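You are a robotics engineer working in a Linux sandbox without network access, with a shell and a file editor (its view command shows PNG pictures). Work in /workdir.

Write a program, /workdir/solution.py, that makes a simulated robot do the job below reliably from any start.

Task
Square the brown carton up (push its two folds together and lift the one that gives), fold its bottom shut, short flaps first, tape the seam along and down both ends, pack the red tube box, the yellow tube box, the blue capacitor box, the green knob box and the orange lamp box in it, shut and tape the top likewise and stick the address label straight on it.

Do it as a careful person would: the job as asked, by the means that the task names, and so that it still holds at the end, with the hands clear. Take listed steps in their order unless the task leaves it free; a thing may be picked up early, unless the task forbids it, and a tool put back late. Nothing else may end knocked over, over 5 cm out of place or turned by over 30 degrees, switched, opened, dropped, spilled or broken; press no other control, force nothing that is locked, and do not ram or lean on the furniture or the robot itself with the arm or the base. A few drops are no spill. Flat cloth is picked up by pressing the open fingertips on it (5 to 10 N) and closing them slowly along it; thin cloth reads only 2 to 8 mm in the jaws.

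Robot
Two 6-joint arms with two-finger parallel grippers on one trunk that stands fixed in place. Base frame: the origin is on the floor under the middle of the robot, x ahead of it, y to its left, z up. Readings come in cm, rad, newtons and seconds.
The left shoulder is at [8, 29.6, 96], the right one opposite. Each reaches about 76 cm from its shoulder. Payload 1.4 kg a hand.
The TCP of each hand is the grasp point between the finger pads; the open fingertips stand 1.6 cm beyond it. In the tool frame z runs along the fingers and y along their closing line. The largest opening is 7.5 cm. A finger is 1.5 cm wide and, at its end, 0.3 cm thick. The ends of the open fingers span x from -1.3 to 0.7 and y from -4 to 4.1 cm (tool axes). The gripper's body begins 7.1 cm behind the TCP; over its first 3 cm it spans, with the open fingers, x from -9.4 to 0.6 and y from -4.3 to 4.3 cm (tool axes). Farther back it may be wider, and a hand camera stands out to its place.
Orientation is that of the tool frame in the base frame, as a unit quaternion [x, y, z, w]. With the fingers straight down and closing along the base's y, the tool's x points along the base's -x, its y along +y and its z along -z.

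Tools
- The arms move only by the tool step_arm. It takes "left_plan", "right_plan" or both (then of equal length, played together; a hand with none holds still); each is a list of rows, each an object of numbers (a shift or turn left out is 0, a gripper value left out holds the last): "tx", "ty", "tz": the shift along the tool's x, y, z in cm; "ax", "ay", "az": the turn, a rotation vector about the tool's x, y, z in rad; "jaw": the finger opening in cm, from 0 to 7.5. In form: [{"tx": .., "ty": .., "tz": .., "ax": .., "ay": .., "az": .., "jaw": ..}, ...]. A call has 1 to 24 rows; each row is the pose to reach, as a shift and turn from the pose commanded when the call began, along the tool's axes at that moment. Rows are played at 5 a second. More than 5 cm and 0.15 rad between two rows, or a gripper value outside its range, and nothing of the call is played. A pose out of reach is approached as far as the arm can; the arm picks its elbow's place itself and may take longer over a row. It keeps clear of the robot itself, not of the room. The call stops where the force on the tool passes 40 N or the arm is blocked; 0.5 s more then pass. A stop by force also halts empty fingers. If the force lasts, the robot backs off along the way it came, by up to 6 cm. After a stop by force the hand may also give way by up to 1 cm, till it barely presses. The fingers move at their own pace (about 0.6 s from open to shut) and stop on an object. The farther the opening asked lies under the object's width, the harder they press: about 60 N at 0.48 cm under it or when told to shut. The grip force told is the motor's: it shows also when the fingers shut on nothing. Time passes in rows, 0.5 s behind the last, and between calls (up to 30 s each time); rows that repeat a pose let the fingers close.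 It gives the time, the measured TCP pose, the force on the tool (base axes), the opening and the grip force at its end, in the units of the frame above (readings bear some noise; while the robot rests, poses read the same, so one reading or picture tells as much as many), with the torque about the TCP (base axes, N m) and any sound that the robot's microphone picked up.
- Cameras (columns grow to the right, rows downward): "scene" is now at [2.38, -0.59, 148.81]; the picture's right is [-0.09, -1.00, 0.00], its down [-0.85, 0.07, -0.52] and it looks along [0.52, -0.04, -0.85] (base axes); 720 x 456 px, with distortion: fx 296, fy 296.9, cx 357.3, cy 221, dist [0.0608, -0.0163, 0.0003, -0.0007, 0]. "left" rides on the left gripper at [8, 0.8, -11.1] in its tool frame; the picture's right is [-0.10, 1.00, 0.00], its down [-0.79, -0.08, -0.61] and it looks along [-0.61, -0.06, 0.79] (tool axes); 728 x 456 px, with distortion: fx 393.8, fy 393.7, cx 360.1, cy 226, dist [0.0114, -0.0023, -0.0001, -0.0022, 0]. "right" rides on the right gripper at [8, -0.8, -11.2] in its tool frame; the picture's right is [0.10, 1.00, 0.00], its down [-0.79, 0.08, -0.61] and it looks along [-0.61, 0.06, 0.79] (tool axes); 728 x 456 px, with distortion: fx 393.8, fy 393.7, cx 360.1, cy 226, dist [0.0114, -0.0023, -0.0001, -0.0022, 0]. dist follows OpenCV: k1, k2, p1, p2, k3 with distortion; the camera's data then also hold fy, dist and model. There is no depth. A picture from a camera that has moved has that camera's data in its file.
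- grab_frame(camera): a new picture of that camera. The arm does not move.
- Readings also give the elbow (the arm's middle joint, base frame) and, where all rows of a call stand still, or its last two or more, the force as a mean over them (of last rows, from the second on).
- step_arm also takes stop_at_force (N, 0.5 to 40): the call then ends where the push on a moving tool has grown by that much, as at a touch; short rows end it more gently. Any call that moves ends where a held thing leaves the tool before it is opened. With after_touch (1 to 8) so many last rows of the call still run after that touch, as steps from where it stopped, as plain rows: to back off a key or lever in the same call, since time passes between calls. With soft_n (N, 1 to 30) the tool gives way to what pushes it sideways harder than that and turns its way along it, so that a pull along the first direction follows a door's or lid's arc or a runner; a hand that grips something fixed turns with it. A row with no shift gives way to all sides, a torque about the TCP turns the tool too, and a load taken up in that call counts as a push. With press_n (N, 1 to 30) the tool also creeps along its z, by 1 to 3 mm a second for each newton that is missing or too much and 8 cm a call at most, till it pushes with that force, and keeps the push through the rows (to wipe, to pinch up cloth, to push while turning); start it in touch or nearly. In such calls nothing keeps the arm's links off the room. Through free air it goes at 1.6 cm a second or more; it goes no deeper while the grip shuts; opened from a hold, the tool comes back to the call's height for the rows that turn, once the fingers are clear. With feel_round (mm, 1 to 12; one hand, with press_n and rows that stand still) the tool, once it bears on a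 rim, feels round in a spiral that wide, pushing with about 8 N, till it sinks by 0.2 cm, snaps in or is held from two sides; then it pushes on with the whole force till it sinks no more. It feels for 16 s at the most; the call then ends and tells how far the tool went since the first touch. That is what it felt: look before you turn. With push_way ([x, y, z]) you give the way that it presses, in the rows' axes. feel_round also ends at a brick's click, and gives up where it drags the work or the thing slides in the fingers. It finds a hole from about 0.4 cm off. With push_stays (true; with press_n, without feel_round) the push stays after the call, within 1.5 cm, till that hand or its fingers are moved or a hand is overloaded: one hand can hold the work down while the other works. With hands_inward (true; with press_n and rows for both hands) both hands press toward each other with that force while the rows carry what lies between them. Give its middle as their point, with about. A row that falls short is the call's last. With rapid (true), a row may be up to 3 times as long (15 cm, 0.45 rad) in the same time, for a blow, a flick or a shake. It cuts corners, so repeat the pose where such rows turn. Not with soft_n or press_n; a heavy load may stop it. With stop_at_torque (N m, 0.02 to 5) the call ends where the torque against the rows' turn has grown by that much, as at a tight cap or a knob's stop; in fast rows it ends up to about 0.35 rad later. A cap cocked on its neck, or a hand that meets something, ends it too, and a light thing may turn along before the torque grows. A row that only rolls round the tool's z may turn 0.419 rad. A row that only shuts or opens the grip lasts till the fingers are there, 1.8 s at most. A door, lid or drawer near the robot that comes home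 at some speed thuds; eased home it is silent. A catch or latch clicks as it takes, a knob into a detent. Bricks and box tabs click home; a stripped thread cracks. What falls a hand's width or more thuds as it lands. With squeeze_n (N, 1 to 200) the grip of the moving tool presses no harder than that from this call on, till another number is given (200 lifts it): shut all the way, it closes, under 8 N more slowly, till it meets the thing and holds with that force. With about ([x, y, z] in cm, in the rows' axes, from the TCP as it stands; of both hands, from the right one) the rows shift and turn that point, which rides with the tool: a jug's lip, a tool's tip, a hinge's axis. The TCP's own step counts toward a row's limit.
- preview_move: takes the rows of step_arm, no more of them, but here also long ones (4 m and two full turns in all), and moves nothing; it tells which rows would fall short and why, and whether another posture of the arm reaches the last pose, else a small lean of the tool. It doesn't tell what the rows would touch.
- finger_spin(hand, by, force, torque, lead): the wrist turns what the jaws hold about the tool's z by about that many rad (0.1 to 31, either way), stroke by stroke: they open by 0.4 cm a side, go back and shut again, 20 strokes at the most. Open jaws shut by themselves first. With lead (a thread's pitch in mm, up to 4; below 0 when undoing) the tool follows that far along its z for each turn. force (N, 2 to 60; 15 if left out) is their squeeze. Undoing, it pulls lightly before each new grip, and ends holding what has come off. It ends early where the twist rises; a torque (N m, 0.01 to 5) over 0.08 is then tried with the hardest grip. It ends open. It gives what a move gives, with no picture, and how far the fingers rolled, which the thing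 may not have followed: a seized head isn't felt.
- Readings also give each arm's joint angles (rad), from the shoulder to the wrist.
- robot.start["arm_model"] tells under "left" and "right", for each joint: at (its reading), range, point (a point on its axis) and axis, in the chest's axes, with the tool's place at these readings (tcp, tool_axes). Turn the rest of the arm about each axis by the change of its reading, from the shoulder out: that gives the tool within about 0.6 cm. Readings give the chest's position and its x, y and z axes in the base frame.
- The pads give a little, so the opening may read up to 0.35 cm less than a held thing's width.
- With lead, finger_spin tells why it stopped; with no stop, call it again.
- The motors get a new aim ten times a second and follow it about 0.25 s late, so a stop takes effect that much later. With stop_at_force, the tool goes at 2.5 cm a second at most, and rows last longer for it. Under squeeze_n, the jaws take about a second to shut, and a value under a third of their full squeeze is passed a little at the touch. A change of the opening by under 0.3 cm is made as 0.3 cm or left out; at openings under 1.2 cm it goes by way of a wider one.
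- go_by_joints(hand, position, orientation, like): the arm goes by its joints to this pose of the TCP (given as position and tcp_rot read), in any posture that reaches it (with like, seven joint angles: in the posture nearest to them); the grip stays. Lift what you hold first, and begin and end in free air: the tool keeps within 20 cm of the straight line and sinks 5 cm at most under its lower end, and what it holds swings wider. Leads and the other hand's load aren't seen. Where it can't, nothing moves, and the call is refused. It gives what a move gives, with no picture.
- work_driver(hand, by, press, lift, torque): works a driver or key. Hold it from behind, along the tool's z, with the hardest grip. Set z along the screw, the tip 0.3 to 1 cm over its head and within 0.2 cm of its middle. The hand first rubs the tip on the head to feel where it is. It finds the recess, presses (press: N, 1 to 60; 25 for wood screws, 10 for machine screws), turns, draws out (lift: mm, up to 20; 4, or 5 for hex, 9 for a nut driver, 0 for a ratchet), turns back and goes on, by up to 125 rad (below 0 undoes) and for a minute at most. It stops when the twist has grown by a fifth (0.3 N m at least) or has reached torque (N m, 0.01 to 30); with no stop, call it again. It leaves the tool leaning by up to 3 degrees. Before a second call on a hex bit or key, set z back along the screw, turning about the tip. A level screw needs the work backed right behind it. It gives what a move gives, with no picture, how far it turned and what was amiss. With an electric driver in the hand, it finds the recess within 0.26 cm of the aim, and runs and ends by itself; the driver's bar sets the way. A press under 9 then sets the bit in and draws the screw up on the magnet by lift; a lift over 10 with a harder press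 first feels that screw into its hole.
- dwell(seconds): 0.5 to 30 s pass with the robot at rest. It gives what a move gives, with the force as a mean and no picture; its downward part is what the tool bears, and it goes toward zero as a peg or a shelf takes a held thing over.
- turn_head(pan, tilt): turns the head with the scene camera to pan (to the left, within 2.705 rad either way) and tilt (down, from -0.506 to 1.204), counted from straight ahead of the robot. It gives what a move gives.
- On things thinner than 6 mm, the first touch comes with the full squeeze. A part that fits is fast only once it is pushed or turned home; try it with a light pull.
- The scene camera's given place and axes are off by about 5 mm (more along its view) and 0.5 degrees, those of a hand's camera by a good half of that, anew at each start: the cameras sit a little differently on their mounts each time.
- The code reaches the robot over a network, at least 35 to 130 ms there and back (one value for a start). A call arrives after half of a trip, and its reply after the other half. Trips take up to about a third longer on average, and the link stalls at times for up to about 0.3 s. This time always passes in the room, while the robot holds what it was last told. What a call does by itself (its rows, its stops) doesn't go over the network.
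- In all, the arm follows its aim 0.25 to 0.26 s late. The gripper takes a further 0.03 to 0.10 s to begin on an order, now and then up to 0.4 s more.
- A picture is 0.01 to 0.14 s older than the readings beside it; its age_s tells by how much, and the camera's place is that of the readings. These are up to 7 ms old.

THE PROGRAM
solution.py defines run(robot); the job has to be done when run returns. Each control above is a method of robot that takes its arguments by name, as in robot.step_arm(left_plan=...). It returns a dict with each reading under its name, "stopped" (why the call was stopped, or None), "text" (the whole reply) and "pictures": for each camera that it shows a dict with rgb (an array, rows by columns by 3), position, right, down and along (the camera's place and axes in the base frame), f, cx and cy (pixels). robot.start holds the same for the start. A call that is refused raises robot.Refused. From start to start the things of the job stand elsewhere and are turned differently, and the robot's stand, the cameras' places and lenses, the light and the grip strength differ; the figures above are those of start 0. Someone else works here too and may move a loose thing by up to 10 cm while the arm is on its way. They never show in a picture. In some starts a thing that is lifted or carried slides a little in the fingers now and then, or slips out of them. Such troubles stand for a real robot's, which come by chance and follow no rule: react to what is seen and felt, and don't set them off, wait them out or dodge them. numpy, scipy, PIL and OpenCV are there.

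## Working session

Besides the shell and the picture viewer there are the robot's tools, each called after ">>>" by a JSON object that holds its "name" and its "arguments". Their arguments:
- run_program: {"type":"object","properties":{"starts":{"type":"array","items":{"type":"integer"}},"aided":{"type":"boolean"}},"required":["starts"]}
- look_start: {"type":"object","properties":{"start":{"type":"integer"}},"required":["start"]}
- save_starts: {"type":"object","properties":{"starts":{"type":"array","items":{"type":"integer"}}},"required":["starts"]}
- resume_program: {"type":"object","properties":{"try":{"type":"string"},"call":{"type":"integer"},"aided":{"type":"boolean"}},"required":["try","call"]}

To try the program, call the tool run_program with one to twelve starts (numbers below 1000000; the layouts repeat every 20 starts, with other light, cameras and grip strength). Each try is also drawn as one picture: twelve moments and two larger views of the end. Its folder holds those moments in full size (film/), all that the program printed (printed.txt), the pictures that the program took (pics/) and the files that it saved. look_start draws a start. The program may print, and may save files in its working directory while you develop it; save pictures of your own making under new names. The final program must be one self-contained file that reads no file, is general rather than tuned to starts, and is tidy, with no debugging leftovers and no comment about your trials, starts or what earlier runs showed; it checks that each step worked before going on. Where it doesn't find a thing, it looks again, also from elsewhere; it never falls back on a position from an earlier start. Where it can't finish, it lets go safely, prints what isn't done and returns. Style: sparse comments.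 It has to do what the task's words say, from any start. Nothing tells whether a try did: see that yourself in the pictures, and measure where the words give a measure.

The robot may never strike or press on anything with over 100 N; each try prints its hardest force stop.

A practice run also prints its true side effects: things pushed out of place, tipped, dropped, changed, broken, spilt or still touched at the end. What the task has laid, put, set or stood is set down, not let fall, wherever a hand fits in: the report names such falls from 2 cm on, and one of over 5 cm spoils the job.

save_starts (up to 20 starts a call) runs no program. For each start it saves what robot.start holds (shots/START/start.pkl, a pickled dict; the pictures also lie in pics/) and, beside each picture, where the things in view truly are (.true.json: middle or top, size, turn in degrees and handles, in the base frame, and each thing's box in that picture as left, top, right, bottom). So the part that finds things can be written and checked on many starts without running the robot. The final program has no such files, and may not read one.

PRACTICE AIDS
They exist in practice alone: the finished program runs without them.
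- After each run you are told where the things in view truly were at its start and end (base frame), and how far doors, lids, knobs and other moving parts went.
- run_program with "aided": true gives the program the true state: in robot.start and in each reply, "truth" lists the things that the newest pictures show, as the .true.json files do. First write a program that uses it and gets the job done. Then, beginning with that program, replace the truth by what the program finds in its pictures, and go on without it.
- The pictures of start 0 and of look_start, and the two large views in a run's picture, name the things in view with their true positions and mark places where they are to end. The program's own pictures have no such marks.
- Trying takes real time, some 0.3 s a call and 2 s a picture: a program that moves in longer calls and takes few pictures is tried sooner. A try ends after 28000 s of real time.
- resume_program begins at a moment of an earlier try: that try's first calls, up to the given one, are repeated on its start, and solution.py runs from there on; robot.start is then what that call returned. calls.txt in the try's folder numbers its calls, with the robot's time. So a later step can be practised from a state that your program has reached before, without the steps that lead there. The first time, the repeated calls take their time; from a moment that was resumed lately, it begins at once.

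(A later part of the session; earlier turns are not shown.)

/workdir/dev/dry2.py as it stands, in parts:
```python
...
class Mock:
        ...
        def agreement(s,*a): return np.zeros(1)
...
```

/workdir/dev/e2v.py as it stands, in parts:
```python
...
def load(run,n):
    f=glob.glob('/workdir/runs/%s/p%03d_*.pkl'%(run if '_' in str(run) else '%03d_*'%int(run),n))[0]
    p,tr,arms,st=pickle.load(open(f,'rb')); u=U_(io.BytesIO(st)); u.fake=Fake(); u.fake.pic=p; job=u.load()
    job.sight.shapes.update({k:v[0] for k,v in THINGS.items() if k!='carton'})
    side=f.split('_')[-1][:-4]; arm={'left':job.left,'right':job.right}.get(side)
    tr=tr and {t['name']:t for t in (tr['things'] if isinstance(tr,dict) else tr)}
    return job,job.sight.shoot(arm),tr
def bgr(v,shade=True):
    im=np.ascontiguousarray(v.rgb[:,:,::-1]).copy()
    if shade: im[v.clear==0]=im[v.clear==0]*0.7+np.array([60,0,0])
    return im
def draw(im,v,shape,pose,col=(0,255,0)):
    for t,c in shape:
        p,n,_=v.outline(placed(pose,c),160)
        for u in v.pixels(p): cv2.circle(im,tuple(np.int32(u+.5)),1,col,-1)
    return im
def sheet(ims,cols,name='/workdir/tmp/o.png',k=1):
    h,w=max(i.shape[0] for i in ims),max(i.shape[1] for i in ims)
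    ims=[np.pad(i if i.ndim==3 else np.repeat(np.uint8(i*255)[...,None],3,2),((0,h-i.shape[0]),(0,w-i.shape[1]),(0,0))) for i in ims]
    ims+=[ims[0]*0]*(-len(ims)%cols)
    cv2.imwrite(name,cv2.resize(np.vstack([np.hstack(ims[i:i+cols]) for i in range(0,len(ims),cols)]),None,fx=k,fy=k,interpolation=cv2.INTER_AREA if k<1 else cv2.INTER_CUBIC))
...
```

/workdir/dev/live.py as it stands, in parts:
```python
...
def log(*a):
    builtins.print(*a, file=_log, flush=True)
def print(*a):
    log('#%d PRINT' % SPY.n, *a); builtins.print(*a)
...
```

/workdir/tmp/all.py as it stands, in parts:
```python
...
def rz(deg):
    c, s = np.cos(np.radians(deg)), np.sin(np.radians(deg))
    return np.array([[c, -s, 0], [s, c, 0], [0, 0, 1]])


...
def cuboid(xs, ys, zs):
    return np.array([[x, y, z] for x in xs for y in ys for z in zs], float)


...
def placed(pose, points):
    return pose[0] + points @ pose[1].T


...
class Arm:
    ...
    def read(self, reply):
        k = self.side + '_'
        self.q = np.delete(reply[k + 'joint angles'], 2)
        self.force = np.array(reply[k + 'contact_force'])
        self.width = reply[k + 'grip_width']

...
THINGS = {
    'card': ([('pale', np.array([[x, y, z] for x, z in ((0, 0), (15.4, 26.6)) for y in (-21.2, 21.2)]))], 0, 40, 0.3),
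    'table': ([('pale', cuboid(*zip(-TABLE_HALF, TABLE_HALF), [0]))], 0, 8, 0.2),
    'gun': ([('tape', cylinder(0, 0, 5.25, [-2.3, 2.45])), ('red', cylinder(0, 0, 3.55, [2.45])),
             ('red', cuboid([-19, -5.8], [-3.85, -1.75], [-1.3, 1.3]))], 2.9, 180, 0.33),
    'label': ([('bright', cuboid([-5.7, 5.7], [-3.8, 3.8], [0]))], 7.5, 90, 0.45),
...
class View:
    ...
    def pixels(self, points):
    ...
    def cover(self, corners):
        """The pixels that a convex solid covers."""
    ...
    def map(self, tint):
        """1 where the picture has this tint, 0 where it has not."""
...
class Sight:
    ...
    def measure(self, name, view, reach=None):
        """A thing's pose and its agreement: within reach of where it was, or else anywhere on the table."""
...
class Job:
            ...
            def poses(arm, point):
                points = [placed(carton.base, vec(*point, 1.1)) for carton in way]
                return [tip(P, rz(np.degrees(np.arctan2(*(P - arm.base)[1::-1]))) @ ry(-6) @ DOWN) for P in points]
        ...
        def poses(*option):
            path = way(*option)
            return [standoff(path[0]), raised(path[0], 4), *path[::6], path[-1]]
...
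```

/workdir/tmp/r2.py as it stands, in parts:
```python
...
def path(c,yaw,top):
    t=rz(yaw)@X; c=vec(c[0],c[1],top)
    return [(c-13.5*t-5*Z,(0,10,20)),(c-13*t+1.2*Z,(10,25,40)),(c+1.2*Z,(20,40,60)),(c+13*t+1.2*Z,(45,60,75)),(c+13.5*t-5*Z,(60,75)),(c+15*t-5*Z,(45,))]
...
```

```bash
cd /workdir && for s in 13 15; do echo "== $s"; sed -n '/return_gun/,$p' runs/079_start$s/log.txt | cut -c1-200; done; grep -h REACH runs/079_*/log.txt | cut -c1-200 | head -20; cat dev/w.sh
```

```text
== 13
#744 t=1923 return_gun
#750   gun right [ 55.2 -42.6  54. ] 0.62 err [-0.1 -0.4  0.   0. ] tilt 0
#765 t=1959 search gun
#767 t=1964 stick_label
#768   carton upright 0 [40.9 -1.9 17.8] moved [ 0.  -0.1  0. ] 0.90 err [ 0.1 -0.2  0.8] z 74.8 tilt 90 btf=90 ltf=90 lw=88 rtf=90 rw=88
#768 t=1964 search label
#769   label scene [ 62.5  23.7 -25.2] 0.52 err [ 3.  -1.4  0.  -0.2] tilt 0
#782 REALIGN tried/peel_label/realign:417 [-1.   2.1  1.2  8.7  8.9  1.5] [ 0.1 -0.9 -1.   0.4  0.5  0.2]
#829   carton upright 0 [35.7 -6.2 13.1] moved [-5.3 -4.3 -4.6] 0.02 err [  5.6  14.8 -26.9] z 74.8 tilt 90 btf=90 bw=92 ftf=90 ltf=90 rtf=90 rw=88
#829   carton upright 0 [ 30.5 -21.   37.9] moved [-10.4 -19.1  20.1] 0.58 err [ 0.4  0.  -2.1] z 74.8 tilt 90 btf=90 bw=92 ftf=90 ltf=90 rtf=90 rw=88
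#829 PRINT Stopped: the label is not straight on the carton
script:1926 | stick_label:1789
#830 pic scene btf=90 bw=92 ftf=90 ltf=90 rtf=90 rw=88
#830 t=2070 recover
END #830 t=2070 real 2171
== 15
#779 t=2052 return_gun
#785   gun right [ 46.3 -51.   56.1] 0.60 err [-0.6  0.5  0.   0.1] tilt 0
#800 t=2093 search gun
#803 t=2100 stick_label
#804   carton upright 0 [38.  -5.3 17.4] moved [ 0.   0.  -0.3] 0.93 err [-0.3  0.1  0.4] z 74.8 tilt 90 btf=90 bw=91 ftf=90 rtf=90
#804 t=2100 search label
#805 t=2100 slide
#818   carton upright 0 [ 41.3 -15.1  19. ] moved [4.3 1.9 0. ] 0.97 err [-0.3 -0.   0. ] z 74.8 tilt 90 btf=90 bw=91 ftf=90 ltf=90 rbf=90 rtf=90
#818 t=2143 slide
#829   carton upright 0 [ 40.5 -15.6  26.4] moved [5.7 2.4 7.4] 0.52 err [-1.1 -0.5  7.4] z 74.8 tilt 90 btf=90 bw=91 ftf=90 ltf=90 rbf=90 rtf=90
#888   carton upright 0 [ 41.3 -15.4  22.7] moved [ 0.8  0.1 -3.7] 0.96 err [-0.3 -0.   0.7] z 74.8 tilt 90 btf=90 bw=91 ftf=90 ltf=90 rbf=90 rtf=90
#888 PRINT Stopped: the label is not straight on the carton
script:1926 | stick_label:1789
#889 pic scene btf=90 bw=91 ftf=90 ltf=90 rbf=90 rtf=90
#889 t=2294 recover
END #889 t=2294 real 2377
#432 REACH tried/bring/slide:1176 right hand out of reach, approached as far as the arm can: row 1 (row 1: joint 4 at its end (1 is at the shoulder); short by 0.0 cm and 0.052 rad)
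#!/bin/bash
# w.sh run_dir from to
sed -n "/^$2 /,/^$3 /p" /workdir/runs/$1/where.txt | sed -e 's/  */ /g' -e 's/\[ /[/g' -e 's/ \]/]/g' -e 's/-0\. /0 /g' -e 's/\. / /g' -e 's/\.\]/]/g' -e 's/ w0.00//g' -e 's/ [a-z_]*\/\([a-z_]*\/[a-z_]*:\)/ \1/' | if [ "$4" == L ]; then sed 's/ R .*//'; elif [ "$4" == R ]; then sed 's/ L .* R / R /'; else cat; fi
```

```bash
cd /workdir && head -n 16 runs/079_start2/log.txt | cut -c1-200; dev/w.sh 079_start2 70 93 L; echo; dev/w.sh 079_start5 464 481 L; echo; dev/w.sh 079_start13 769 800
```

```text
#46 t=122 park_gun
#51   gun right [ 57.1 -46.9   9.6] 0.63 err [ 0.1 -0.3  0.  -0.4] tilt 0
#65 t=166 square_up
#65 t=166 put_aside green
#72   green left [54.1 26.8 52.7] 0.96 err [-0.1  0.   0.   0.7] tilt 0
#80 STOP tried/put_aside/set_down:1395 stopped in row 12 (left hand): the held thing left the tool; the commanded pose is now the measured one | [ 2.5  0.2 -0.2] [ 0.5 -0.3 -0.2]
#80 tried/put_aside/set_down:1395 heard: thud
#80 PRINT Trying again: stopped in row 12 (left hand): the held thing left the tool; the commanded pose is now the measured one
#80 t=202 recover
#87 PRINT Trying again: the green box slipped out
#87 t=212 recover
#88 REALIGN tried/recover/realign:417 [-0.1  1.8  0.1  0.  -0.8 -0. ] [0. 0. 0. 0. 0. 0.]
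#93   carton flat 2 [45.8 -6.9  9. ] moved [ 0.1  0.1 -0.9] 0.91  bbf=0 bw=178 rbf=-0 rw=2
Traceback (most recent call last):
  File "solution.py", line 1915, in run
    script(JOB)
70 185 pick/reach_for:1018 L [49.9 23.8 92.1] e[-0.1 1.9 10.5] f[-8 4 -2] w7.22
71 188 pick/reach_for:1018 L [49.7 22.1 81.6] e[-0.2 0.2 0] f[-8 4 1] w7.22
72 188 reach_for/shoot:731 L [49.7 22.1 81.6] e[-0.2 0.2 0] f[-8 4 1] w7.22
73 190 pick/reach_for:1029 L [54.6 27.4 78.6] e[0.1 0.1 0.1] f[-10 1 1] w7.22
74 190 pick/reach_for:1030 L [54.7 27.1 78.7] e[0.1 -0.3 0.2] f[-11 2 0] w7.22
75 191 pick/reach_for:1030 L [54.8 27.5 78.6] e[0.2 0.2 0.2] f[1 -1 3] w7.22
76 193 pick/reach_for:1031 L [54.4 27.6 74.9] e[-0.1 0.2 -0.1] f[1 -1 3] w7.22
77 195 put_aside/pick:1343 L [54.7 27.7 74.8] e[0.2 0.4 -0.1] f[2 -1 4] w4.90
78 198 put_aside/pick:1354 L [54.6 27.7 81.6] e[0.1 0.4 -0.4] f[-1 0 -3] w4.90
79 198 set_down/shoot:731 L [54.6 27.7 81.6] e[0.1 0.4 -0.4] f[-1 0 -3] w4.90
80 202 put_aside/set_down:1395 L [56.4 32.5 93] e[-0.1 -5.7 11.1] f[2 0 -0] w3.22
81 204 tried/recover:887 L [55.7 31.2 101.2] e[-0.1 -0.2 0.3] f[1 0 -3] w0.62
82 204 set_down/shoot:731 L [55.7 31.2 101.2] e[-0.1 -0.2 0.3] f[1 0 -3] w0.62
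83 207 recover/set_down:1395 L [56.7 38.1 82.5] e[0.2 -0.1 0.6] f[1 0 3]
84 209 recover/set_down:1396 L [56.9 38.1 77.8] e[0.4 -0.1 0.8] f[0 -1 2]
85 210 recover/set_down:1397 L [56.9 38.2 77.4] e[0.4 0 0.5] f[-14 -1 2]
86 210 recover/set_down:1397 L [56.8 38.1 77.3] e[0.3 -0.1 0.4] f[1 0 4]
87 212 recover/set_down:1398 L [56.9 38.1 77.2] e[0.4 -0.1 2.2] f[7 -1 13]
88 214 tried/recover:887 L [56 36.8 81.2] e[-0.5 -0.2 -1.7] f[-8 1 -2]
89 215 recover/realign:417 L [55.9 36.7 81.3] e[-0.6 -0.4 -1.5] f[-8 0 -1]
90 220 recover/rest:877 L [51.5 30.8 111.7] e[13.9 0.8 -6.4] f[8 0 6]
91 226 recover/rest:877 L [37.2 30 118.7] e[-0.4 0 0.6] f[1 -1 5]
92 227 recover/rest:877 L [37.2 30 118.8] e[-0.4 0 0.7] f[2 -3 5]
93 227 look/shoot:731 L [37.2 30 118.8] e[-0.4 0 0.7] f[2 -3 5]

464 1239 pack_box/pick:1341 L [37.6 30.2 117.9] e[-0.6 0.3 0.9] f[1 0 -5] w6.26
465 1244 pick/reach_for:1018 L [48.9 37.3 81.6] e[0.2 -0.2 -0] f[-7 -2 0] w6.26
466 1245 pick/reach_for:1018 L [49 37.3 81.7] e[0.3 -0.2 0] f[-7 -3 0] w6.95
467 1245 reach_for/shoot:731 L [49 37.3 81.7] e[0.3 -0.2 0] f[-7 -3 0] w6.95
468 1247 pick/reach_for:1029 L [55.8 37.8 78.6] e[-0.2 0.2 0.1] f[-10 -2 1] w6.34
469 1248 pick/reach_for:1030 L [55.9 37.3 78.5] e[-0.1 -0.3 0] f[-12 -2 1] w6.34
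470 1249 pick/reach_for:1030 L [56.1 37.8 78.6] e[0.1 0.2 0.2] f[-11 -1 2] w6.34
471 1250 pick/reach_for:1031 L [56.2 37.9 75] e[0.2 0.3 0.1] f[1 2 3] w6.34
472 1252 pack_box/pick:1343 L [56.4 38 75.1] e[0.4 0.4 0.1] f[1 1 5] w3.91
473 1255 pack_box/pick:1354 L [54.1 37.6 82.2] e[0.6 0 0.2] f[0 0 -0] w2.18
474 1257 tried/recover:887 L [53.2 37.6 90.2] e[0.3 0 0.1] f[0 -1 -4]
475 1257 set_down/shoot:731 L [53.2 37.6 90.2] e[0.3 0 0.1] f[0 -1 -4]
476 1259 recover/set_down:1395 L [55.6 37.8 82.1] e[-0.1 0.3 0.1] f[2 1 3]
477 1261 recover/set_down:1396 L [55.8 37.8 78.1] e[0.1 0.3 1.1] f[-1 1 7]
478 1262 recover/set_down:1397 L [55.9 37.6 78] e[0.2 0.1 1] f[-6 1 10]
479 1262 recover/set_down:1397 L [55.9 37.7 77.9] e[0.3 0.2 1] f[-4 0 14]
480 1264 recover/set_down:1398 L [58 37.6 77.8] e[2.3 0.1 2.9] f[-6 0 18]
481 1264 L [58 37.6 77.8] e[2.3 0.1 2.9] f[-6 0 18]

769 1964 sweep/shoot:731 L [38.1 30.4 117.7] e[-0.5 0.5 1.4] f[1 -1 -0] R [37.3 -30.2 119] e[-0.4 -0.2 0.6] f[0 -3 -5] w4.58
770 1970 tried/peel_label:1746 L [46.5 22.4 87.4] e[-6.7 -9.5 2.1] f[1 2 3] R [37.3 -30.2 119.1] e[-0.4 -0.2 0.7] f[0 -2 -4] w4.58
771 1975 tried/peel_label:1746 L [53.1 31.6 84.9] e[-0.1 -0.3 -0.4] f[1 0 4] R [37.3 -30.2 119.2] e[-0.4 -0.2 0.8] f[0 -3 -4] w4.58
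772 1976 tried/peel_label:1746 L [53.2 31.7 85] e[0 -0.2 -0.3] f[2 -1 2] w3.51 R [37.3 -30.2 119.2] e[-0.4 -0.2 0.8] f[0 -2 -3] w4.58
773 1978 tried/peel_label:1747 L [55.5 27 81.1] e[0 0 -0.4] f[-4 1 4] w3.51 R [37.3 -30.1 119.3] e[-0.4 -0.1 0.9] f[0 -1 -3] w4.58
774 1979 tried/peel_label:1748 L [55.6 27.1 81.4] e[0.1 0.1 -0.1] f[4 1 -7] w3.51 R [37.3 -30.1 119.3] e[-0.4 -0.1 0.9] f[0 -2 -4] w4.58
775 1980 tried/peel_label:1748 L [55.6 27.1 81.7] e[0.1 0.1 0.2] f[5 0 -6] w3.51 R [37.3 -30.1 119.3] e[-0.4 -0.1 0.9] f[1 -1 -2] w4.58
776 1981 tried/peel_label:1749 L [59 25.6 81.9] e[-0.1 0.3 0.4] f[-5 1 4] w3.51 R [37.3 -30.1 119.3] e[-0.4 -0.1 0.9] f[1 -2 -4] w4.58
777 1982 tried/peel_label:1750 L [58.9 25.8 81.4] e[-0.3 0.5 -0.1] f[-7 3 4] w0.91 R [37.2 -30.1 119.3] e[-0.4 -0.1 0.9] f[1 -2 -3] w4.58
778 1984 tried/peel_label:1752 L [58.9 25.5 82.9] e[-0.2 0.3 -0.6] f[7 0 -11] w0.73 R [37.2 -30.1 119.4] e[-0.5 -0.1 1] f[0 -2 -4] w4.58
779 1986 tried/peel_label:1752 L [57.6 25.4 84.8] e[-0.6 -0.3 -1.7] f[10 -3 -12] w0.57 R [37.2 -30.1 119.4] e[-0.5 -0.1 1] f[1 -1 -4] w4.58
780 1988 tried/peel_label:1752 L [54.1 26.2 87.1] e[-1.4 -0.8 -3.4] f[11 -3 -13] w0.39 R [37.2 -30.1 119.4] e[-0.5 -0.1 1] f[0 -2 -4] w4.58
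781 1990 tried/peel_label:1752 L [47.3 28.9 88.9] e[-2.8 -0.6 -5.6] f[12 -3 -14] w0.34 R [37.2 -30.1 119.5] e[-0.5 -0.1 1.1] f[-1 -2 -2] w4.58
782 1993 tried/peel_label:1755 L [37.2 2.9 89.1] e[0.4 4.2 -6] f[8 0 -5] w0.34 R [37.2 -30.1 119.5] e[-0.5 -0.1 1.1] f[0 -2 -3] w4.58
783 1994 peel_label/realign:417 L [37.1 3 89.1] e[0.3 4.3 -6] f[10 -2 -9] w0.34 R [37.2 -30.1 119.5] e[-0.5 -0.1 1.1] f[1 -2 -2] w4.58
784 1994 peel_label/shoot:731 L [37.1 3 89.1] e[0.3 4.3 -6] f[10 -2 -9] w0.34 R [37.2 -30.1 119.5] e[-0.5 -0.1 1.1] f[1 -2 -2] w4.58
785 1996 stick_label:1765 L [37.6 1.9 88.1] e[0.8 3.2 -3] f[-1 9 8] w0.34 R [37.2 -30.1 119.6] e[-0.5 -0.1 1.2] f[0 -2 -2] w4.58
786 1997 stick_label:1766 L [37.2 0.7 88.2] e[0.4 2 -3] f[1 9 -2] w0.34 R [37.2 -30.1 119.6] e[-0.5 -0.1 1.2] f[0 -1 -2] w4.58
787 1998 stick_label:1766 L [35.7 -0.5 88.3] e[-1.1 0.8 -2.8] f[0 4 -15] w0.34 R [37.2 -30.1 119.6] e[-0.5 -0.1 1.2] f[-1 -2 -2] w4.58
788 1999 stick_label:1767 L [35.4 -1.2 87.9] e[-1.4 0.1 -2.2] f[1 8 4] w0.34 R [37.2 -30.1 119.6] e[-0.5 -0.1 1.2] f[0 -1 -2] w4.58
789 2000 stick_label:1767 L [35.3 -0.7 87.6] e[-1.3 0 -1.6] f[-1 6 4] w0.34 R [37.2 -30.1 119.6] e[-0.5 -0.1 1.2] f[0 -1 -2] w4.58
790 2002 stick_label:1767 L [35.3 -0.4 87.3] e[-1.1 -0.3 -0.3] f[0 8 5] w0.34 R [37.2 -30.1 119.6] e[-0.5 -0.1 1.2] f[1 -1 -3] w4.58
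791 2003 stick_label:1767 L [35.3 -0.2 86.8] e[-0.9 -0.5 0.7] f[0 11 6] w0.34 R [37.2 -30.1 119.6] e[-0.5 -0.1 1.2] f[1 -1 -2] w4.58
792 2004 stick_label:1767 L [35.5 -0.2 86.5] e[-0.7 -0.6 1.3] f[1 11 8] w0.34 R [37.2 -30.1 119.6] e[-0.5 -0.1 1.2] f[-1 -1 -3] w4.58
793 2005 stick_label:1769 L [35.5 -0.1 86.5] e[-0.7 -0.6 1.2] f[1 11 7] w0.34 R [37.2 -30.2 119.6] e[-0.5 -0.2 1.2] f[0 -3 0]
794 2010 stick_label:1769 L [35.5 -0.1 86.4] e[-0.7 -0.6 1.2] f[1 9 5] w0.34 R [40.6 -10.5 92.7] e[2 -3.3 4.2] f[-6 -3 -2]
795 2012 stick_label:1769 L [35.5 -0.1 86.4] e[-0.7 -0.6 1.2] f[2 8 4] w0.34 R [38.5 -7.5 88.2] e[-0.1 -0.4 -0.2] f[-7 -4 -2]
796 2013 stick_label:1770 L [35.5 -0.1 86.5] e[-0.7 -0.6 1.2] f[2 9 5] w0.34 R [38.7 -7.2 84.7] e[0 -0.1 -0] f[1 -1 3]
797 2015 stick_label:1771 L [35.5 -0.1 86.5] e[-0.7 -0.6 1.2] f[2 9 4] w0.34 R [37.4 -8 82.5] e[-1.2 -0.8 -2.3] f[0 -1 2]
798 2016 stick_label:1772 L [35.1 -0.7 87.4] e[-1.1 -1.2 1.4] f[2 9 -12] w1.59 R [37.3 -8.2 82.4] e[-1.3 -1 -2.3] f[-2 -1 5]
799 2018 stick_label:1773 L [32 1.6 87.9] e[-3 -2.7 1.9] f[0 -1 -5] w1.53 R [37.3 -8.2 82.4] e[-1.3 -1 -2.3] f[-1 0 3]
800 2019 stick_label:1774 L [32.7 1.2 96.1] e[-2 -4 6] f[-2 -2 -4] w1.53 R [37.3 -8.2 82.3] e[-1.3 -1 -2.4] f[-1 0 2]
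```

```bash
cd /workdir && dev/w.sh 079_start15 804 845; ls -la --time-style=full-iso runs/079_start*/log.txt | awk '{print $7,$9}'; cat dev/e2v.py
```

```text
804 2100 look/shoot:731 L [37.7 30.4 118.9] e[-0.5 0.5 1.4] f[1 0 0] R [38 -30.1 117.2] e[-0.3 -0.2 0.8] f[0 -2 -4] w4.58
805 2100 sweep/shoot:731 L [37.7 30.4 118.9] e[-0.5 0.5 1.4] f[1 0 0] R [38 -30.1 117.2] e[-0.3 -0.2 0.8] f[0 -2 -4] w4.58
806 2106 bring/slide:1176 L [36.4 12.3 89.7] e[3.3 1.9 3.8] f[0 1 3] R [38 -30.1 117.2] e[-0.4 -0.2 0.8] f[2 -2 -2] w4.58
807 2108 bring/slide:1176 L [33 10.3 85.7] e[-0.1 0 -0.2] f[0 2 4] R [38 -30 117.2] e[-0.4 -0.1 0.8] f[2 -2 -1] w4.58
808 2109 bring/slide:1176 L [33.1 10.1 85.8] e[0 -0.2 -0.2] f[0 0 3] w6.04 R [38 -30 117.2] e[-0.4 -0.1 0.8] f[1 -3 -2] w4.58
809 2114 bring/slide:1176 L [33 10.2 85.7] e[-0.1 -0.2 -0.3] f[0 1 2] w6.04 R [43.5 -23 93.5] e[0.6 -2.1 7.6] f[-7 3 -3] w4.58
810 2117 bring/slide:1176 L [32.9 10.1 85.7] e[-0.1 -0.2 -0.3] f[-1 1 2] w6.04 R [43 -21 85.9] e[0.1 0 -0] f[-8 2 -0] w4.58
811 2118 bring/slide:1176 L [32.9 10.1 85.7] e[-0.1 -0.2 -0.3] f[0 1 3] w6.04 R [43 -21 86] e[0.1 0 0.1] f[-7 4 0] w5.98
812 2123 bring/slide:1178 L [33.2 -2.6 81.8] e[1.6 -1.1 -4.1] f[-8 14 2] w6.04 R [41.2 -26.2 82.2] e[-1.1 6.3 -3.8] f[-4 -3 2] w5.98
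813 2126 bring/slide:1178 L [31.9 -1.7 86.3] e[0.3 -0.2 0.4] f[2 -6 -2] w6.04 R [42.5 -32.7 85.9] e[0.2 -0.2 -0] f[-9 6 -0] w5.98
814 2132 look/rest:877 L [41.8 23.7 112.7] e[3.5 -6.3 -4.7] f[-1 -2 -4] w6.04 R [42.3 -32.7 86] e[0 -0.2 0] f[-9 6 1] w5.98
815 2134 look/rest:877 L [37.9 30 118.2] e[-0.3 0.1 0.8] f[0 -1 -4] w6.04 R [42.3 -32.7 86] e[0 -0.2 0] f[-9 6 -0] w5.98
816 2139 look/rest:877 L [37.8 30.2 118.2] e[-0.4 0.2 0.8] f[1 -1 -3] w6.04 R [43.2 -31 103.3] e[4.9 -1.1 -13.1] f[6 -3 4] w5.98
817 2143 look/rest:877 L [37.8 30.2 118.3] e[-0.4 0.3 0.9] f[1 0 -2] w6.04 R [37.9 -30.2 116.8] e[-0.5 -0.3 0.5] f[1 -2 5] w5.98
818 2143 look/shoot:731 L [37.8 30.2 118.3] e[-0.4 0.3 0.9] f[1 0 -2] w6.04 R [37.9 -30.2 116.8] e[-0.5 -0.3 0.5] f[1 -2 5] w5.98
819 2149 bring/slide:1176 L [40.5 5.1 92.5] e[4.6 4.7 6.6] f[1 0 3] w6.04 R [37.9 -30.2 116.9] e[-0.4 -0.3 0.5] f[0 -1 4] w5.98
820 2151 bring/slide:1176 L [35.8 0.4 85.8] e[-0.2 0 -0.2] f[0 0 4] w6.04 R [37.9 -30.2 116.9] e[-0.4 -0.3 0.5] f[1 -1 3] w5.98
821 2156 bring/slide:1176 L [35.9 0.3 85.8] e[0 -0.1 -0.2] f[1 0 3] w6.04 R [46.1 -29.7 99.8] e[-0.5 0.9 13.9] f[-7 3 -4] w5.98
822 2161 bring/slide:1176 L [35.9 0.3 85.8] e[0 -0.1 -0.2] f[0 0 2] w6.04 R [46.7 -30.6 86] e[0.1 0 0] f[-11 5 -1] w5.98
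823 2166 bring/slide:1178 L [31 -5.6 81.4] e[1.5 -3.2 -4.5] f[4 -1 -2] w6.04 R [38.7 -29.6 81.8] e[-1.5 3.8 -4.2] f[8 -4 -3] w5.98
824 2168 bring/slide:1178 L [29.7 -2.7 86.4] e[0.2 -0.3 0.5] f[3 -6 -1] w6.04 R [40.5 -33.8 85.9] e[0.3 -0.3 -0] f[-8 5 1] w5.98
825 2173 look/rest:877 L [42 21.5 111.2] e[3.8 -8.4 -6.3] f[0 0 -5] w6.04 R [40.2 -33.7 86] e[0 -0.2 0.1] f[-7 5 1] w5.98
826 2176 look/rest:877 L [38 30.3 118.4] e[-0.3 0.4 0.9] f[1 -2 -4] w6.04 R [40.2 -33.7 86] e[0 -0.2 0] f[-7 5 1] w5.98
827 2181 look/rest:877 L [37.9 30.4 118.3] e[-0.4 0.4 0.8] f[1 -2 -4] w6.04 R [42.3 -31.5 103.9] e[3.9 -1.6 -12.5] f[4 -3 4] w5.98
828 2185 look/rest:877 L [37.8 30.4 118.2] e[-0.4 0.4 0.8] f[2 -1 -3] w6.04 R [37.9 -30 117] e[-0.5 -0.1 0.6] f[1 -2 4] w5.98
829 2185 look/shoot:731 L [37.8 30.4 118.2] e[-0.4 0.4 0.8] f[2 -1 -3] w6.04 R [37.9 -30 117] e[-0.5 -0.1 0.6] f[1 -2 4] w5.98
830 2187 tried/peel_label:1746 L [37.9 30.4 118.3] e[-0.4 0.5 0.8] f[2 1 -2] w3.64 R [37.9 -30.1 117] e[-0.4 -0.2 0.7] f[1 -2 4] w5.98
831 2192 tried/peel_label:1746 L [47.5 21.1 98.8] e[6.7 7.1 13.5] f[1 0 2] w3.64 R [37.9 -30.1 116.9] e[-0.4 -0.2 0.6] f[0 -2 4] w5.98
832 2198 tried/peel_label:1746 L [40.8 14.1 85.2] e[0 0.1 -0.1] f[0 0 4] w3.64 R [37.9 -30 116.9] e[-0.4 -0.1 0.5] f[1 -2 3] w5.98
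833 2199 tried/peel_label:1747 L [46 11.5 81.6] e[0.3 -0.2 0.1] f[-3 2 4] w3.64 R [37.9 -30 116.9] e[-0.4 -0.1 0.5] f[1 -2 3] w5.98
834 2200 tried/peel_label:1748 L [45.6 11.7 81.5] e[-0.1 0 -0] f[0 0 3] w3.64 R [37.9 -30 116.9] e[-0.4 -0.1 0.5] f[1 -2 3] w5.98
835 2201 tried/peel_label:1748 L [45.5 12.2 81.4] e[-0.2 0.5 -0.1] f[-1 0 4] w3.64 R [37.9 -30 116.9] e[-0.4 -0.1 0.5] f[2 -2 3] w5.98
836 2203 tried/peel_label:1749 L [49.7 12.6 81.8] e[0.2 -0.1 0.3] f[-5 3 4] w3.64 R [37.9 -30.1 116.8] e[-0.4 -0.2 0.4] f[1 -2 3] w5.98
837 2204 tried/peel_label:1750 L [50 12.5 82.2] e[0.5 -0.2 0.7] f[-6 2 3] w0.03 R [37.9 -30.1 116.8] e[-0.4 -0.2 0.4] f[1 -1 3] w5.98
838 2205 tried/peel_label:1752 L [49.7 13 83.3] e[0.1 0.3 -0.2] f[4 -4 -5] w0.03 R [37.9 -30.1 116.8] e[-0.4 -0.2 0.4] f[0 -1 3] w5.98
839 2207 tried/peel_label:1752 L [48.6 12.6 86.5] e[0 0.2 -0] f[5 -4 -4] w0.03 R [37.9 -30.1 116.9] e[-0.4 -0.2 0.5] f[1 -2 3] w5.98
840 2210 tried/peel_label:1752 L [45.7 11.8 90.6] e[0 0.1 0.1] f[5 -5 -2] w0.03 R [37.9 -30.1 116.9] e[-0.4 -0.2 0.5] f[0 -2 3] w5.98
841 2212 tried/peel_label:1752 L [40 9.9 94.9] e[0.1 -0.2 0.4] f[2 0 -4] w0.03 R [37.9 -30 116.8] e[-0.4 -0.1 0.5] f[0 -1 2] w5.98
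842 2217 tried/peel_label:1755 L [36.2 -15.8 95] e[-0.1 -0.1 -0.1] f[-3 6 0] w0.03 R [37.9 -30 116.8] e[-0.4 -0.1 0.5] f[1 -1 2] w5.98
843 2217 peel_label/shoot:731 L [36.2 -15.8 95] e[-0.1 -0.1 -0.1] f[-3 6 0] w0.03 R [37.9 -30 116.8] e[-0.4 -0.1 0.5] f[1 -1 2] w5.98
844 2219 stick_label:1765 L [35.9 -15.9 90.9] e[-0.5 -0.2 -0.2] f[0 0 4] w0.03 R [37.9 -30 116.8] e[-0.4 -0.1 0.5] f[0 -1 3] w5.98
845 2220 stick_label:1766 L [36.6 -15.6 91.4] e[0.3 0.1 0.3] f[-2 0 4] w0.03 R [37.9 -30 116.9] e[-0.4 -0.1 0.5] f[2 -1 3] w5.98
22:52:51.966030402 runs/079_start1/log.txt
22:49:55.415401528 runs/079_start13/log.txt
22:54:40.950035612 runs/079_start14/log.txt
22:53:21.145997910 runs/079_start15/log.txt
22:52:35.462029613 runs/079_start16/log.txt
22:17:01.065927575 runs/079_start2/log.txt
22:52:23.110029022 runs/079_start4/log.txt
22:35:07.001979490 runs/079_start5/log.txt
22:51:03.366025210 runs/079_start6/log.txt
22:53:49.662033160 runs/079_start7/log.txt
22:54:56.750036367 runs/079_start8/log.txt
22:52:23.698029050 runs/079_start9/log.txt
"""offline access to pictures saved by the live harness"""
import glob,pickle,sys,io,os
exec(''.join(open(f).read() for f in sorted(glob.glob('/workdir/src/[a-d]_*.py'))))
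np.set_printoptions(precision=2, suppress=True, linewidth=170)
class Fake:
    Refused=RuntimeError
    def grab_frame(s,camera): return {'pictures':{camera:s.pic}}
class U_(pickle.Unpickler):
    def persistent_load(s,k): return s.fake if k=='spy' else globals()[k]
def load(run,n):
    f=glob.glob('/workdir/runs/%s/p%03d_*.pkl'%(run if '_' in str(run) else '%03d_*'%int(run),n))[0]
    p,tr,arms,st=pickle.load(open(f,'rb')); u=U_(io.BytesIO(st)); u.fake=Fake(); u.fake.pic=p; job=u.load()
    job.sight.shapes.update({k:v[0] for k,v in THINGS.items() if k!='carton'})
    side=f.split('_')[-1][:-4]; arm={'left':job.left,'right':job.right}.get(side)
    tr=tr and {t['name']:t for t in (tr['things'] if isinstance(tr,dict) else tr)}
    return job,job.sight.shoot(arm),tr
def bgr(v,shade=True):
    im=np.ascontiguousarray(v.rgb[:,:,::-1]).copy()
    if shade: im[v.clear==0]=im[v.clear==0]*0.7+np.array([60,0,0])
    return im
def draw(im,v,shape,pose,col=(0,255,0)):
    for t,c in shape:
        p,n,_=v.outline(placed(pose,c),160)
        for u in v.pixels(p): cv2.circle(im,tuple(np.int32(u+.5)),1,col,-1)
    return im
def sheet(ims,cols,name='/workdir/tmp/o.png',k=1):
    h,w=max(i.shape[0] for i in ims),max(i.shape[1] for i in ims)
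    ims=[np.pad(i if i.ndim==3 else np.repeat(np.uint8(i*255)[...,None],3,2),((0,h-i.shape[0]),(0,w-i.shape[1]),(0,0))) for i in ims]
    ims+=[ims[0]*0]*(-len(ims)%cols)
    cv2.imwrite(name,cv2.resize(np.vstack([np.hstack(ims[i:i+cols]) for i in range(0,len(ims),cols)]),None,fx=k,fy=k,interpolation=cv2.INTER_AREA if k<1 else cv2.INTER_CUBIC))
def vortho(v,O,A,B,ra,rb,s=30,g=1):
    a=np.arange(ra[0],ra[1],1/s); b=np.arange(rb[1],rb[0],-1/s)
    uv=v.pixels(np.array(O)+a[None,:,None]*np.array(A)+b[:,None,None]*np.array(B)).astype(np.float32)
    im=cv2.remap(np.ascontiguousarray(v.rgb[:,:,::-1]),uv[...,0],uv[...,1],cv2.INTER_CUBIC); im=(255*(im/255.)**0.7).astype(np.uint8)
    for x in range(int(ra[0]),int(ra[1]),g):
        for y in range(int(rb[0]),int(rb[1])+1,g): cv2.circle(im,(int((x-ra[0])*s),int((rb[1]-y)*s)),3 if x%(5*g)==0 and y%(5*g)==0 else 1,(0,0,255) if x==y==0 else (255,255,0),-1)
    return im
def truegun(tr):
    t=tr['red tape gun']; R=rz(t['yaw']); return np.array(t['centre'])+R@vec(3.8,1.05,0),R
```

```bash
cd /workdir && cat > tmp/q10.py <<'E'
exec(open('/workdir/dev/e2v.py').read())
ims=[]
for run,n in (('079_start13',769),('079_start15',805),('079_start16',None),('079_start6',None)):
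    if n is None:
        import re
        L=open(f'/workdir/runs/{run}/log.txt').read(); n=int(re.findall(r'#(\d+) t=\d+ search label',L)[-1])+1
    job,v,tr=load(run,n)
    t=tr['address label']; T=(np.array(t['centre']),rz(t['yaw']+90))
    pose,sc=job.sight.measure('label',v)
    print(run,pose[0]-T[0],sc,v.agreement(THINGS['label'][0],T), job.poses['label'][0]-T[0])
    im=bgr(v); draw(im,v,THINGS['label'][0],pose)
    u=v.pixels(T[0]).astype(int)
    c=im[max(u[1]-45,0):u[1]+45,u[0]-50:u[0]+50]; m=v.map('bright')[max(u[1]-45,0):u[1]+45,u[0]-50:u[0]+50]
    ims+=[c,m]
sheet(ims,4,k=3.2)
E
python3 tmp/q10.py; grep -h "label scene" runs/07[69]_*/log.txt | cut -c1-120
```

```text
079_start13 [ 2.96 -1.44  0.  ] 0.5174566312000078 [0.9] [-0.15  0.    0.  ]
079_start15 [-0.28  0.14  0.  ] 0.8351048593642224 [0.78] [-0.28  0.14  0.  ]
079_start16 [-0.23 -0.25  0.  ] 0.8950130231461592 [0.79] [-0.23 -0.25  0.  ]
079_start6 [-0.15 -0.04  0.  ] 0.8853505485322078 [0.86] [-0.15 -0.05  0.  ]
#769   label scene [ 62.5  23.7 -25.2] 0.52 err [ 3.  -1.4  0.  -0.2] tilt 0
```

View /workdir/tmp/o.png

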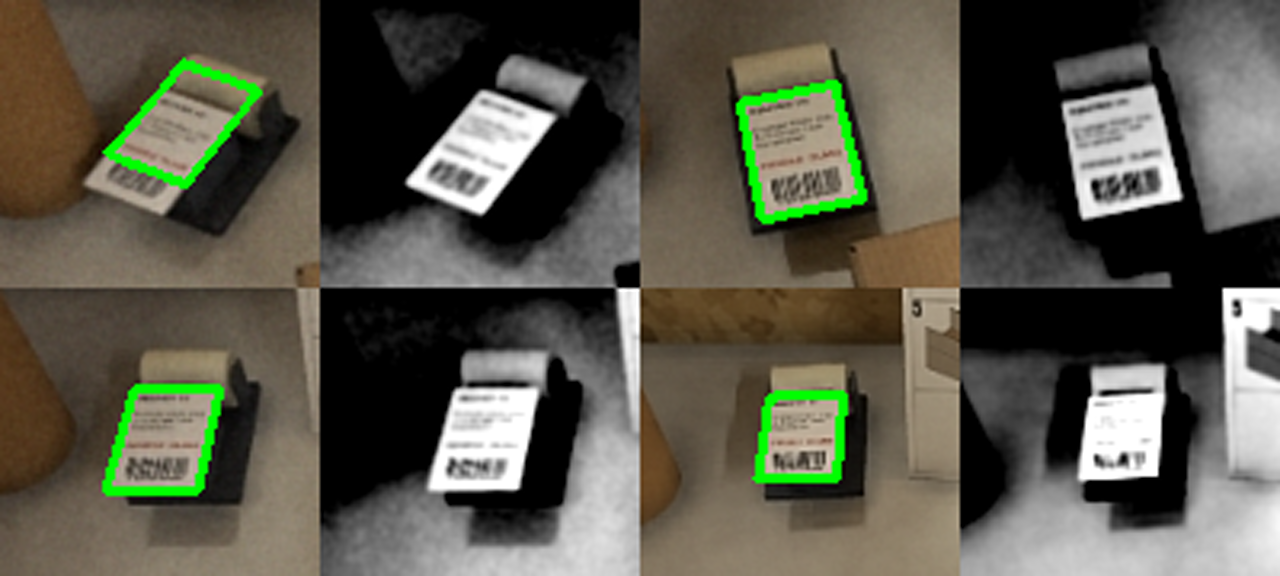

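```bash
cd /workdir && cp -r src old/src_ctx10 && cat dev/ed.py && grep -h "inside" runs/079_*/log.txt | awk '{$1="";print}' | cut -c1-80 | paste - - - - - | cut -c1-260; grep -h -B1 -A3 "missed the orange" runs/079_start9/log.txt | cut -c1-200; grep -h STOP runs/076_*/log.txt | cut -c1-130
```

```text
def sub(f,*pairs):
    f='/workdir/src/'+{'a':'a_geom','b':'b_arm','c':'c_sight','d':'d_job','e':'e_run'}[f]+'.py'; s=open(f).read()
    for p in pairs:
        if len(p)==3:
            a=s.index(p[0]); b=s.index(p[1],a); s=s[:a]+p[2]+s[b:]
        else:
            assert s.count(p[0])==1,(s.count(p[0]),p[0]); s=s.replace(*p)
    open(f,'w').write(s)
 inside red left [6173, 0, 0, 0, 3778]	 inside yellow left [6010, 5699, 0, 0, 4502]	 inside blue left [6480, 2514, 3884, 0, 3269]	 inside green left [5033, 2544, 3882, 3133, 1944]	 inside orange left [564, 2499, 3835, 3088, 7637]
 inside red left [5355, 0, 0, 0, 3627]	 inside yellow left [5382, 5761, 0, 0, 3828]	 inside blue left [2966, 5696, 3577, 0, 2680]	 inside green left [3184, 1066, 3548, 5175, 1787]	 inside orange left [3072, 583, 3084, 5098, 4509]
 inside red left [4493, 0, 0, 0, 3642]	 inside yellow left [4721, 6616, 0, 0, 4133]	 inside blue left [2919, 6566, 2542, 0, 3960]	 inside green left [2939, 4142, 2339, 4850, 2288]	 inside orange left [3159, 4029, 2132, 4776, 5260]
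 inside red left [4335, 0, 0, 0, 2719]	 inside yellow left [4314, 6613, 0, 0, 2398]	 inside blue left [4400, 6630, 3836, 0, 2393]	 inside green left [1725, 6603, 3854, 4125, 1791]	 inside orange left [1234, 6387, 279, 3952, 7057]
 inside red left [5224, 0, 0, 0, 2493]	 inside yellow left [5302, 5804, 0, 0, 2431]	 inside blue left [3135, 5723, 3396, 0, 2054]	 inside green left [5569, 1019, 2433, 5551, 1362]	 inside orange left [5456, 1016, 2382, 5454, 5408]
 inside red left [4897, 0, 0, 0, 3490]	 inside yellow left [4967, 5926, 0, 0, 4316]	 inside blue left [1786, 5910, 3935, 0, 3499]	 inside green left [2042, 930, 3820, 5633, 2256]	 inside orange left [1845, 861, 3492, 5502, 6541]
 inside red left [4868, 0, 0, 0, 3401]	 inside yellow left [4827, 5561, 0, 0, 4135]	 inside blue left [2697, 5514, 2889, 0, 3730]	 inside green left [2777, 2127, 2931, 4824, 2471]	 inside orange left [2776, 2051, 2418, 4748, 6030]
 inside red left [4834, 1, 0, 0, 3817]	 inside yellow left [5042, 5442, 0, 0, 4189]	 inside blue left [2626, 5436, 3094, 0, 3419]	 inside green left [2744, 1231, 2716, 4923, 2089]	 inside orange left [2768, 1247, 2505, 4846, 5549]
 inside red left [5550, 0, 0, 0, 2550]	 inside yellow left [5705, 6045, 0, 0, 2650]	 inside blue left [3195, 5879, 2330, 0, 2494]	 inside green left [3227, 2821, 2092, 4674, 1699]	 inside orange left [1852, 2791, 1943, 4643, 6691]
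 inside red left [4900, 0, 0, 0, 3706]	 inside yellow left [5305, 5977, 0, 0, 1986]	 inside blue left [3246, 5880, 2952, 0, 1960]	 inside green left [3124, 3195, 2709, 4818, 703]	 inside orange left [3183, 3066, 2533, 4733, 4691]
#69   orange right [ 40.7 -37.1 -90.6] 0.95 err [-0.3 -0.4  0.  -0.6] tilt 0
#75 PRINT Trying again: the fingers missed the orange box
#75 t=186 recover
#77 REALIGN recover/rest/realign:417 [ 0.1  1.2 -1.1 -0.7  0.6 -0.9] [-0.4 -1.1 -1.5  0.  -0.6  0.2]
#79   carton flat 2 [43.4 -0.8  9.4] moved [ 0.1  0.1 -0.7] 0.73 err [-0.6 -0.1  0.4] z 74.2 tilt 0 
#712 STOP spin/look/rest:867 stopped in row 18 (left hand): the arm was blocked (forearm on something outside); the commanded pose
#386 STOP tried/strip/roll:1616 stopped in row 19 (right hand): the arm was blocked; the commanded pose is now the measured one | 
#421 STOP tried/strip/roll:1616 stopped in row 19 (right hand): the arm was blocked; the commanded pose is now the measured one | 
#456 STOP tried/strip/roll:1616 stopped in row 19 (right hand): the arm was blocked; the commanded pose is now the measured one | 
#491 STOP tried/strip/roll:1616 stopped in row 19 (right hand): the arm was blocked; the commanded pose is now the measured one | 
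#526 STOP tried/strip/roll:1616 stopped in row 19 (right hand): the arm was blocked; the commanded pose is now the measured one | 
#479 STOP pack_box/pick/reach_for:1015 stopped in row 1 (left hand): the force on the tool passed its limit at 44 N (the readings 
#706 STOP spin/look/rest:867 stopped in row 17 (left hand): the arm was blocked (forearm on something outside); the commanded pose
#796 STOP stick_label/peel_label:1686 stopped in row 1 (left hand): the arm was blocked (hand on something outside); the commanded
#382 STOP tried/strip/roll:1616 stopped in row 19 (right hand): the arm was blocked; the commanded pose is now the measured one | 
#418 STOP tried/strip/roll:1616 stopped in row 19 (right hand): the arm was blocked; the commanded pose is now the measured one | 
#454 STOP tried/strip/roll:1616 stopped in row 19 (right hand): the arm was blocked; the commanded pose is now the measured one | 
#490 STOP tried/strip/roll:1616 stopped in row 19 (right hand): the arm was blocked; the commanded pose is now the measured one | 
#526 STOP tried/strip/roll:1616 stopped in row 19 (right hand): the arm was blocked; the commanded pose is now the measured one | 
#319 STOP tried/strip/take_gun:1550 stopped in row 7 (right hand): the held thing left the tool; the commanded pose is now the mea
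#398 STOP tried/strip/take_gun:1550 stopped in row 8 (right hand): the held thing left the tool; the commanded pose is now the mea
#475 STOP tape_half/tried/strip:1625 stopped in row 10 (right hand): the held thing left the tool; the commanded pose is now the m
```

```bash
cd /workdir && cat > tmp/q11.py <<'E'
exec(open('/workdir/dev/e2v.py').read())
import re
ims=[]
for run in sorted(glob.glob('/workdir/runs/079_*')):
    L=open(run+'/log.txt').read(); run=os.path.basename(run); out=[]
    for n,name in re.findall(r'#(\d+)   inside (\w+)',L):
        if name not in('yellow','green','orange'): continue
        job,v,tr=load(run,int(n)); c=job.carton
        rim, room = (placed(c.base, cuboid([-8, 8], [-11.6, 11.6], zs)) for zs in ([19], [1, 8]))
        m=(v.map('orange')*v.clear*v.cover(rim)*v.cover(room)>0.9)
        rgb = cv2.GaussianBlur(v.rgb.astype(np.float32), (0, 0), 0.7)
        r, g, b = np.moveaxis(np.log((rgb + 4) / (v.camera.white + 4)), -1, 0); st=np.hypot(r-g,g-b)
        er=cv2.erode(np.uint8(m&(st>1.0)),np.ones((7,7)))
        out.append('%s %s'%(name[0],[int((m&(st>s)).sum()) for s in (1.0,1.2,1.4)]+[int(er.sum())]))
        if name=='orange' and len(ims)<4: ims+=[bgr(v),np.clip(st/2,0,1)*m]
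    print(run,*out)
sheet(ims,2,k=0.7)
E
python3 tmp/q11.py
```

```text
079_start1 y [517, 9, 0, 0] g [123, 3, 0, 0] o [4400, 1466, 579, 906]
079_start13 y [206, 0, 0, 0] g [25, 0, 0, 0] o [684, 163, 58, 0]
079_start14 y [453, 18, 2, 0] g [49, 0, 0, 0] o [2327, 84, 6, 247]
079_start15 y [204, 3, 0, 0] g [29, 0, 0, 0] o [3410, 157, 27, 542]
079_start16 y [349, 2, 0, 0] g [92, 0, 0, 0] o [2137, 184, 20, 386]
079_start2
079_start4 y [594, 10, 0, 0] g [68, 0, 0, 0] o [2317, 112, 0, 198]
079_start5
079_start6 y [407, 24, 1, 0] g [37, 0, 0, 0] o [2502, 95, 0, 308]
079_start7 y [625, 51, 8, 0] g [121, 1, 0, 0] o [1837, 52, 1, 120]
079_start8 y [344, 1, 0, 0] g [129, 2, 0, 0] o [3901, 826, 8, 1366]
079_start9 y [292, 43, 5, 0] g [61, 6, 0, 0] o [2607, 118, 0, 316]
```

View /workdir/tmp/o.png

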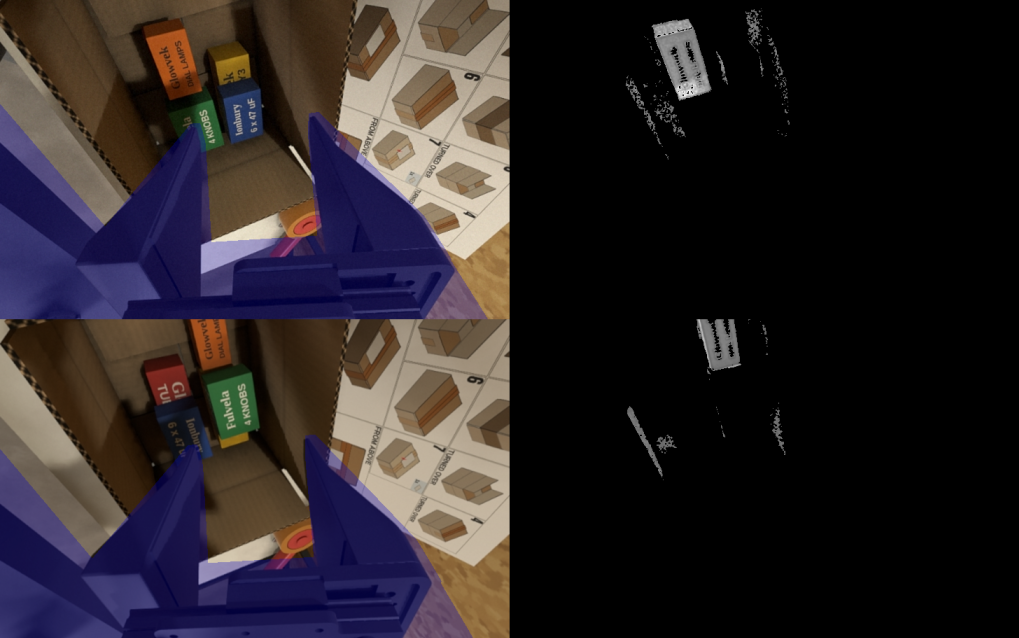

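```bash
cd /workdir && cat > tmp/q11.py <<'E'
exec(open('/workdir/dev/e2v.py').read())
import re
for run in sorted(glob.glob('/workdir/runs/079_*')):
    L=open(run+'/log.txt').read(); run=os.path.basename(run); neg={}; pos={}
    for n,name in re.findall(r'#(\d+)   inside (\w+)',L):
        job,v,tr=load(run,int(n)); c=job.carton
        rim, room = (placed(c.base, cuboid([-8, 8], [-11.6, 11.6], zs)) for zs in ([19], [1, 8]))
        m=v.clear*v.cover(rim)*v.cover(room); br=(v.rgb/v.camera.white).max(2)
        cnt=lambda k:[int(cv2.erode(np.uint8((v.map(k)*m>0.9)&(br>t)),np.ones((3,3))).sum()) for t in (0.25,0.35,0.45)]
        pos[name]=cnt(name)
        if name!='orange': neg[name]=cnt('orange')
    if pos: print(run,'neg',np.max(list(neg.values()),0),' '.join('%s%s'%(k[0],v) for k,v in pos.items()))
E
python3 tmp/q11.py
```

```text
079_start1 neg [78  3  0] r[4579, 3433, 3036] y[4723, 4528, 3954] b[2991, 2219, 2103] g[1264, 932, 813] o[4393, 4201, 3400]
079_start13 neg [34  0  0] r[4049, 2676, 2268] y[4928, 4709, 3903] b[1569, 712, 556] g[3358, 3196, 3083] o[2211, 2095, 2029]
079_start14 neg [82  0  0] r[3230, 2008, 1097] y[5315, 4741, 4036] b[1250, 947, 879] g[3803, 2740, 2633] o[2907, 2853, 2758]
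079_start15 neg [501  18   0] r[3159, 2923, 2210] y[5652, 5535, 5301] b[3068, 3023, 2969] g[1680, 664, 525] o[4531, 4485, 4426]
079_start16 neg [149   0   0] r[3977, 3342, 2671] y[5337, 5228, 5003] b[2273, 1754, 927] g[4470, 3578, 3390] o[3421, 3377, 3345]
079_start4 neg [282   0   0] r[3583, 3009, 2093] y[5092, 4947, 4659] b[2179, 1425, 710] g[4416, 3616, 3502] o[3178, 3139, 3079]
079_start6 neg [138   0   0] r[3652, 3330, 2372] y[4538, 4160, 3907] b[1207, 560, 437] g[3846, 3074, 2631] o[2973, 2911, 2801]
079_start7 neg [49  0  0] r[3370, 2601, 1687] y[4500, 4189, 3495] b[1408, 1070, 953] g[3880, 2765, 2666] o[2639, 2590, 2531]
079_start8 neg [6 0 0] r[3972, 2059, 1831] y[5095, 4786, 4153] b[487, 149, 76] g[3497, 2670, 2495] o[3940, 3897, 3789]
079_start9 neg [7 0 0] r[3479, 3258, 2444] y[4716, 4170, 3497] b[1941, 1505, 1293] g[3577, 2647, 2547] o[3053, 3015, 2901]
```

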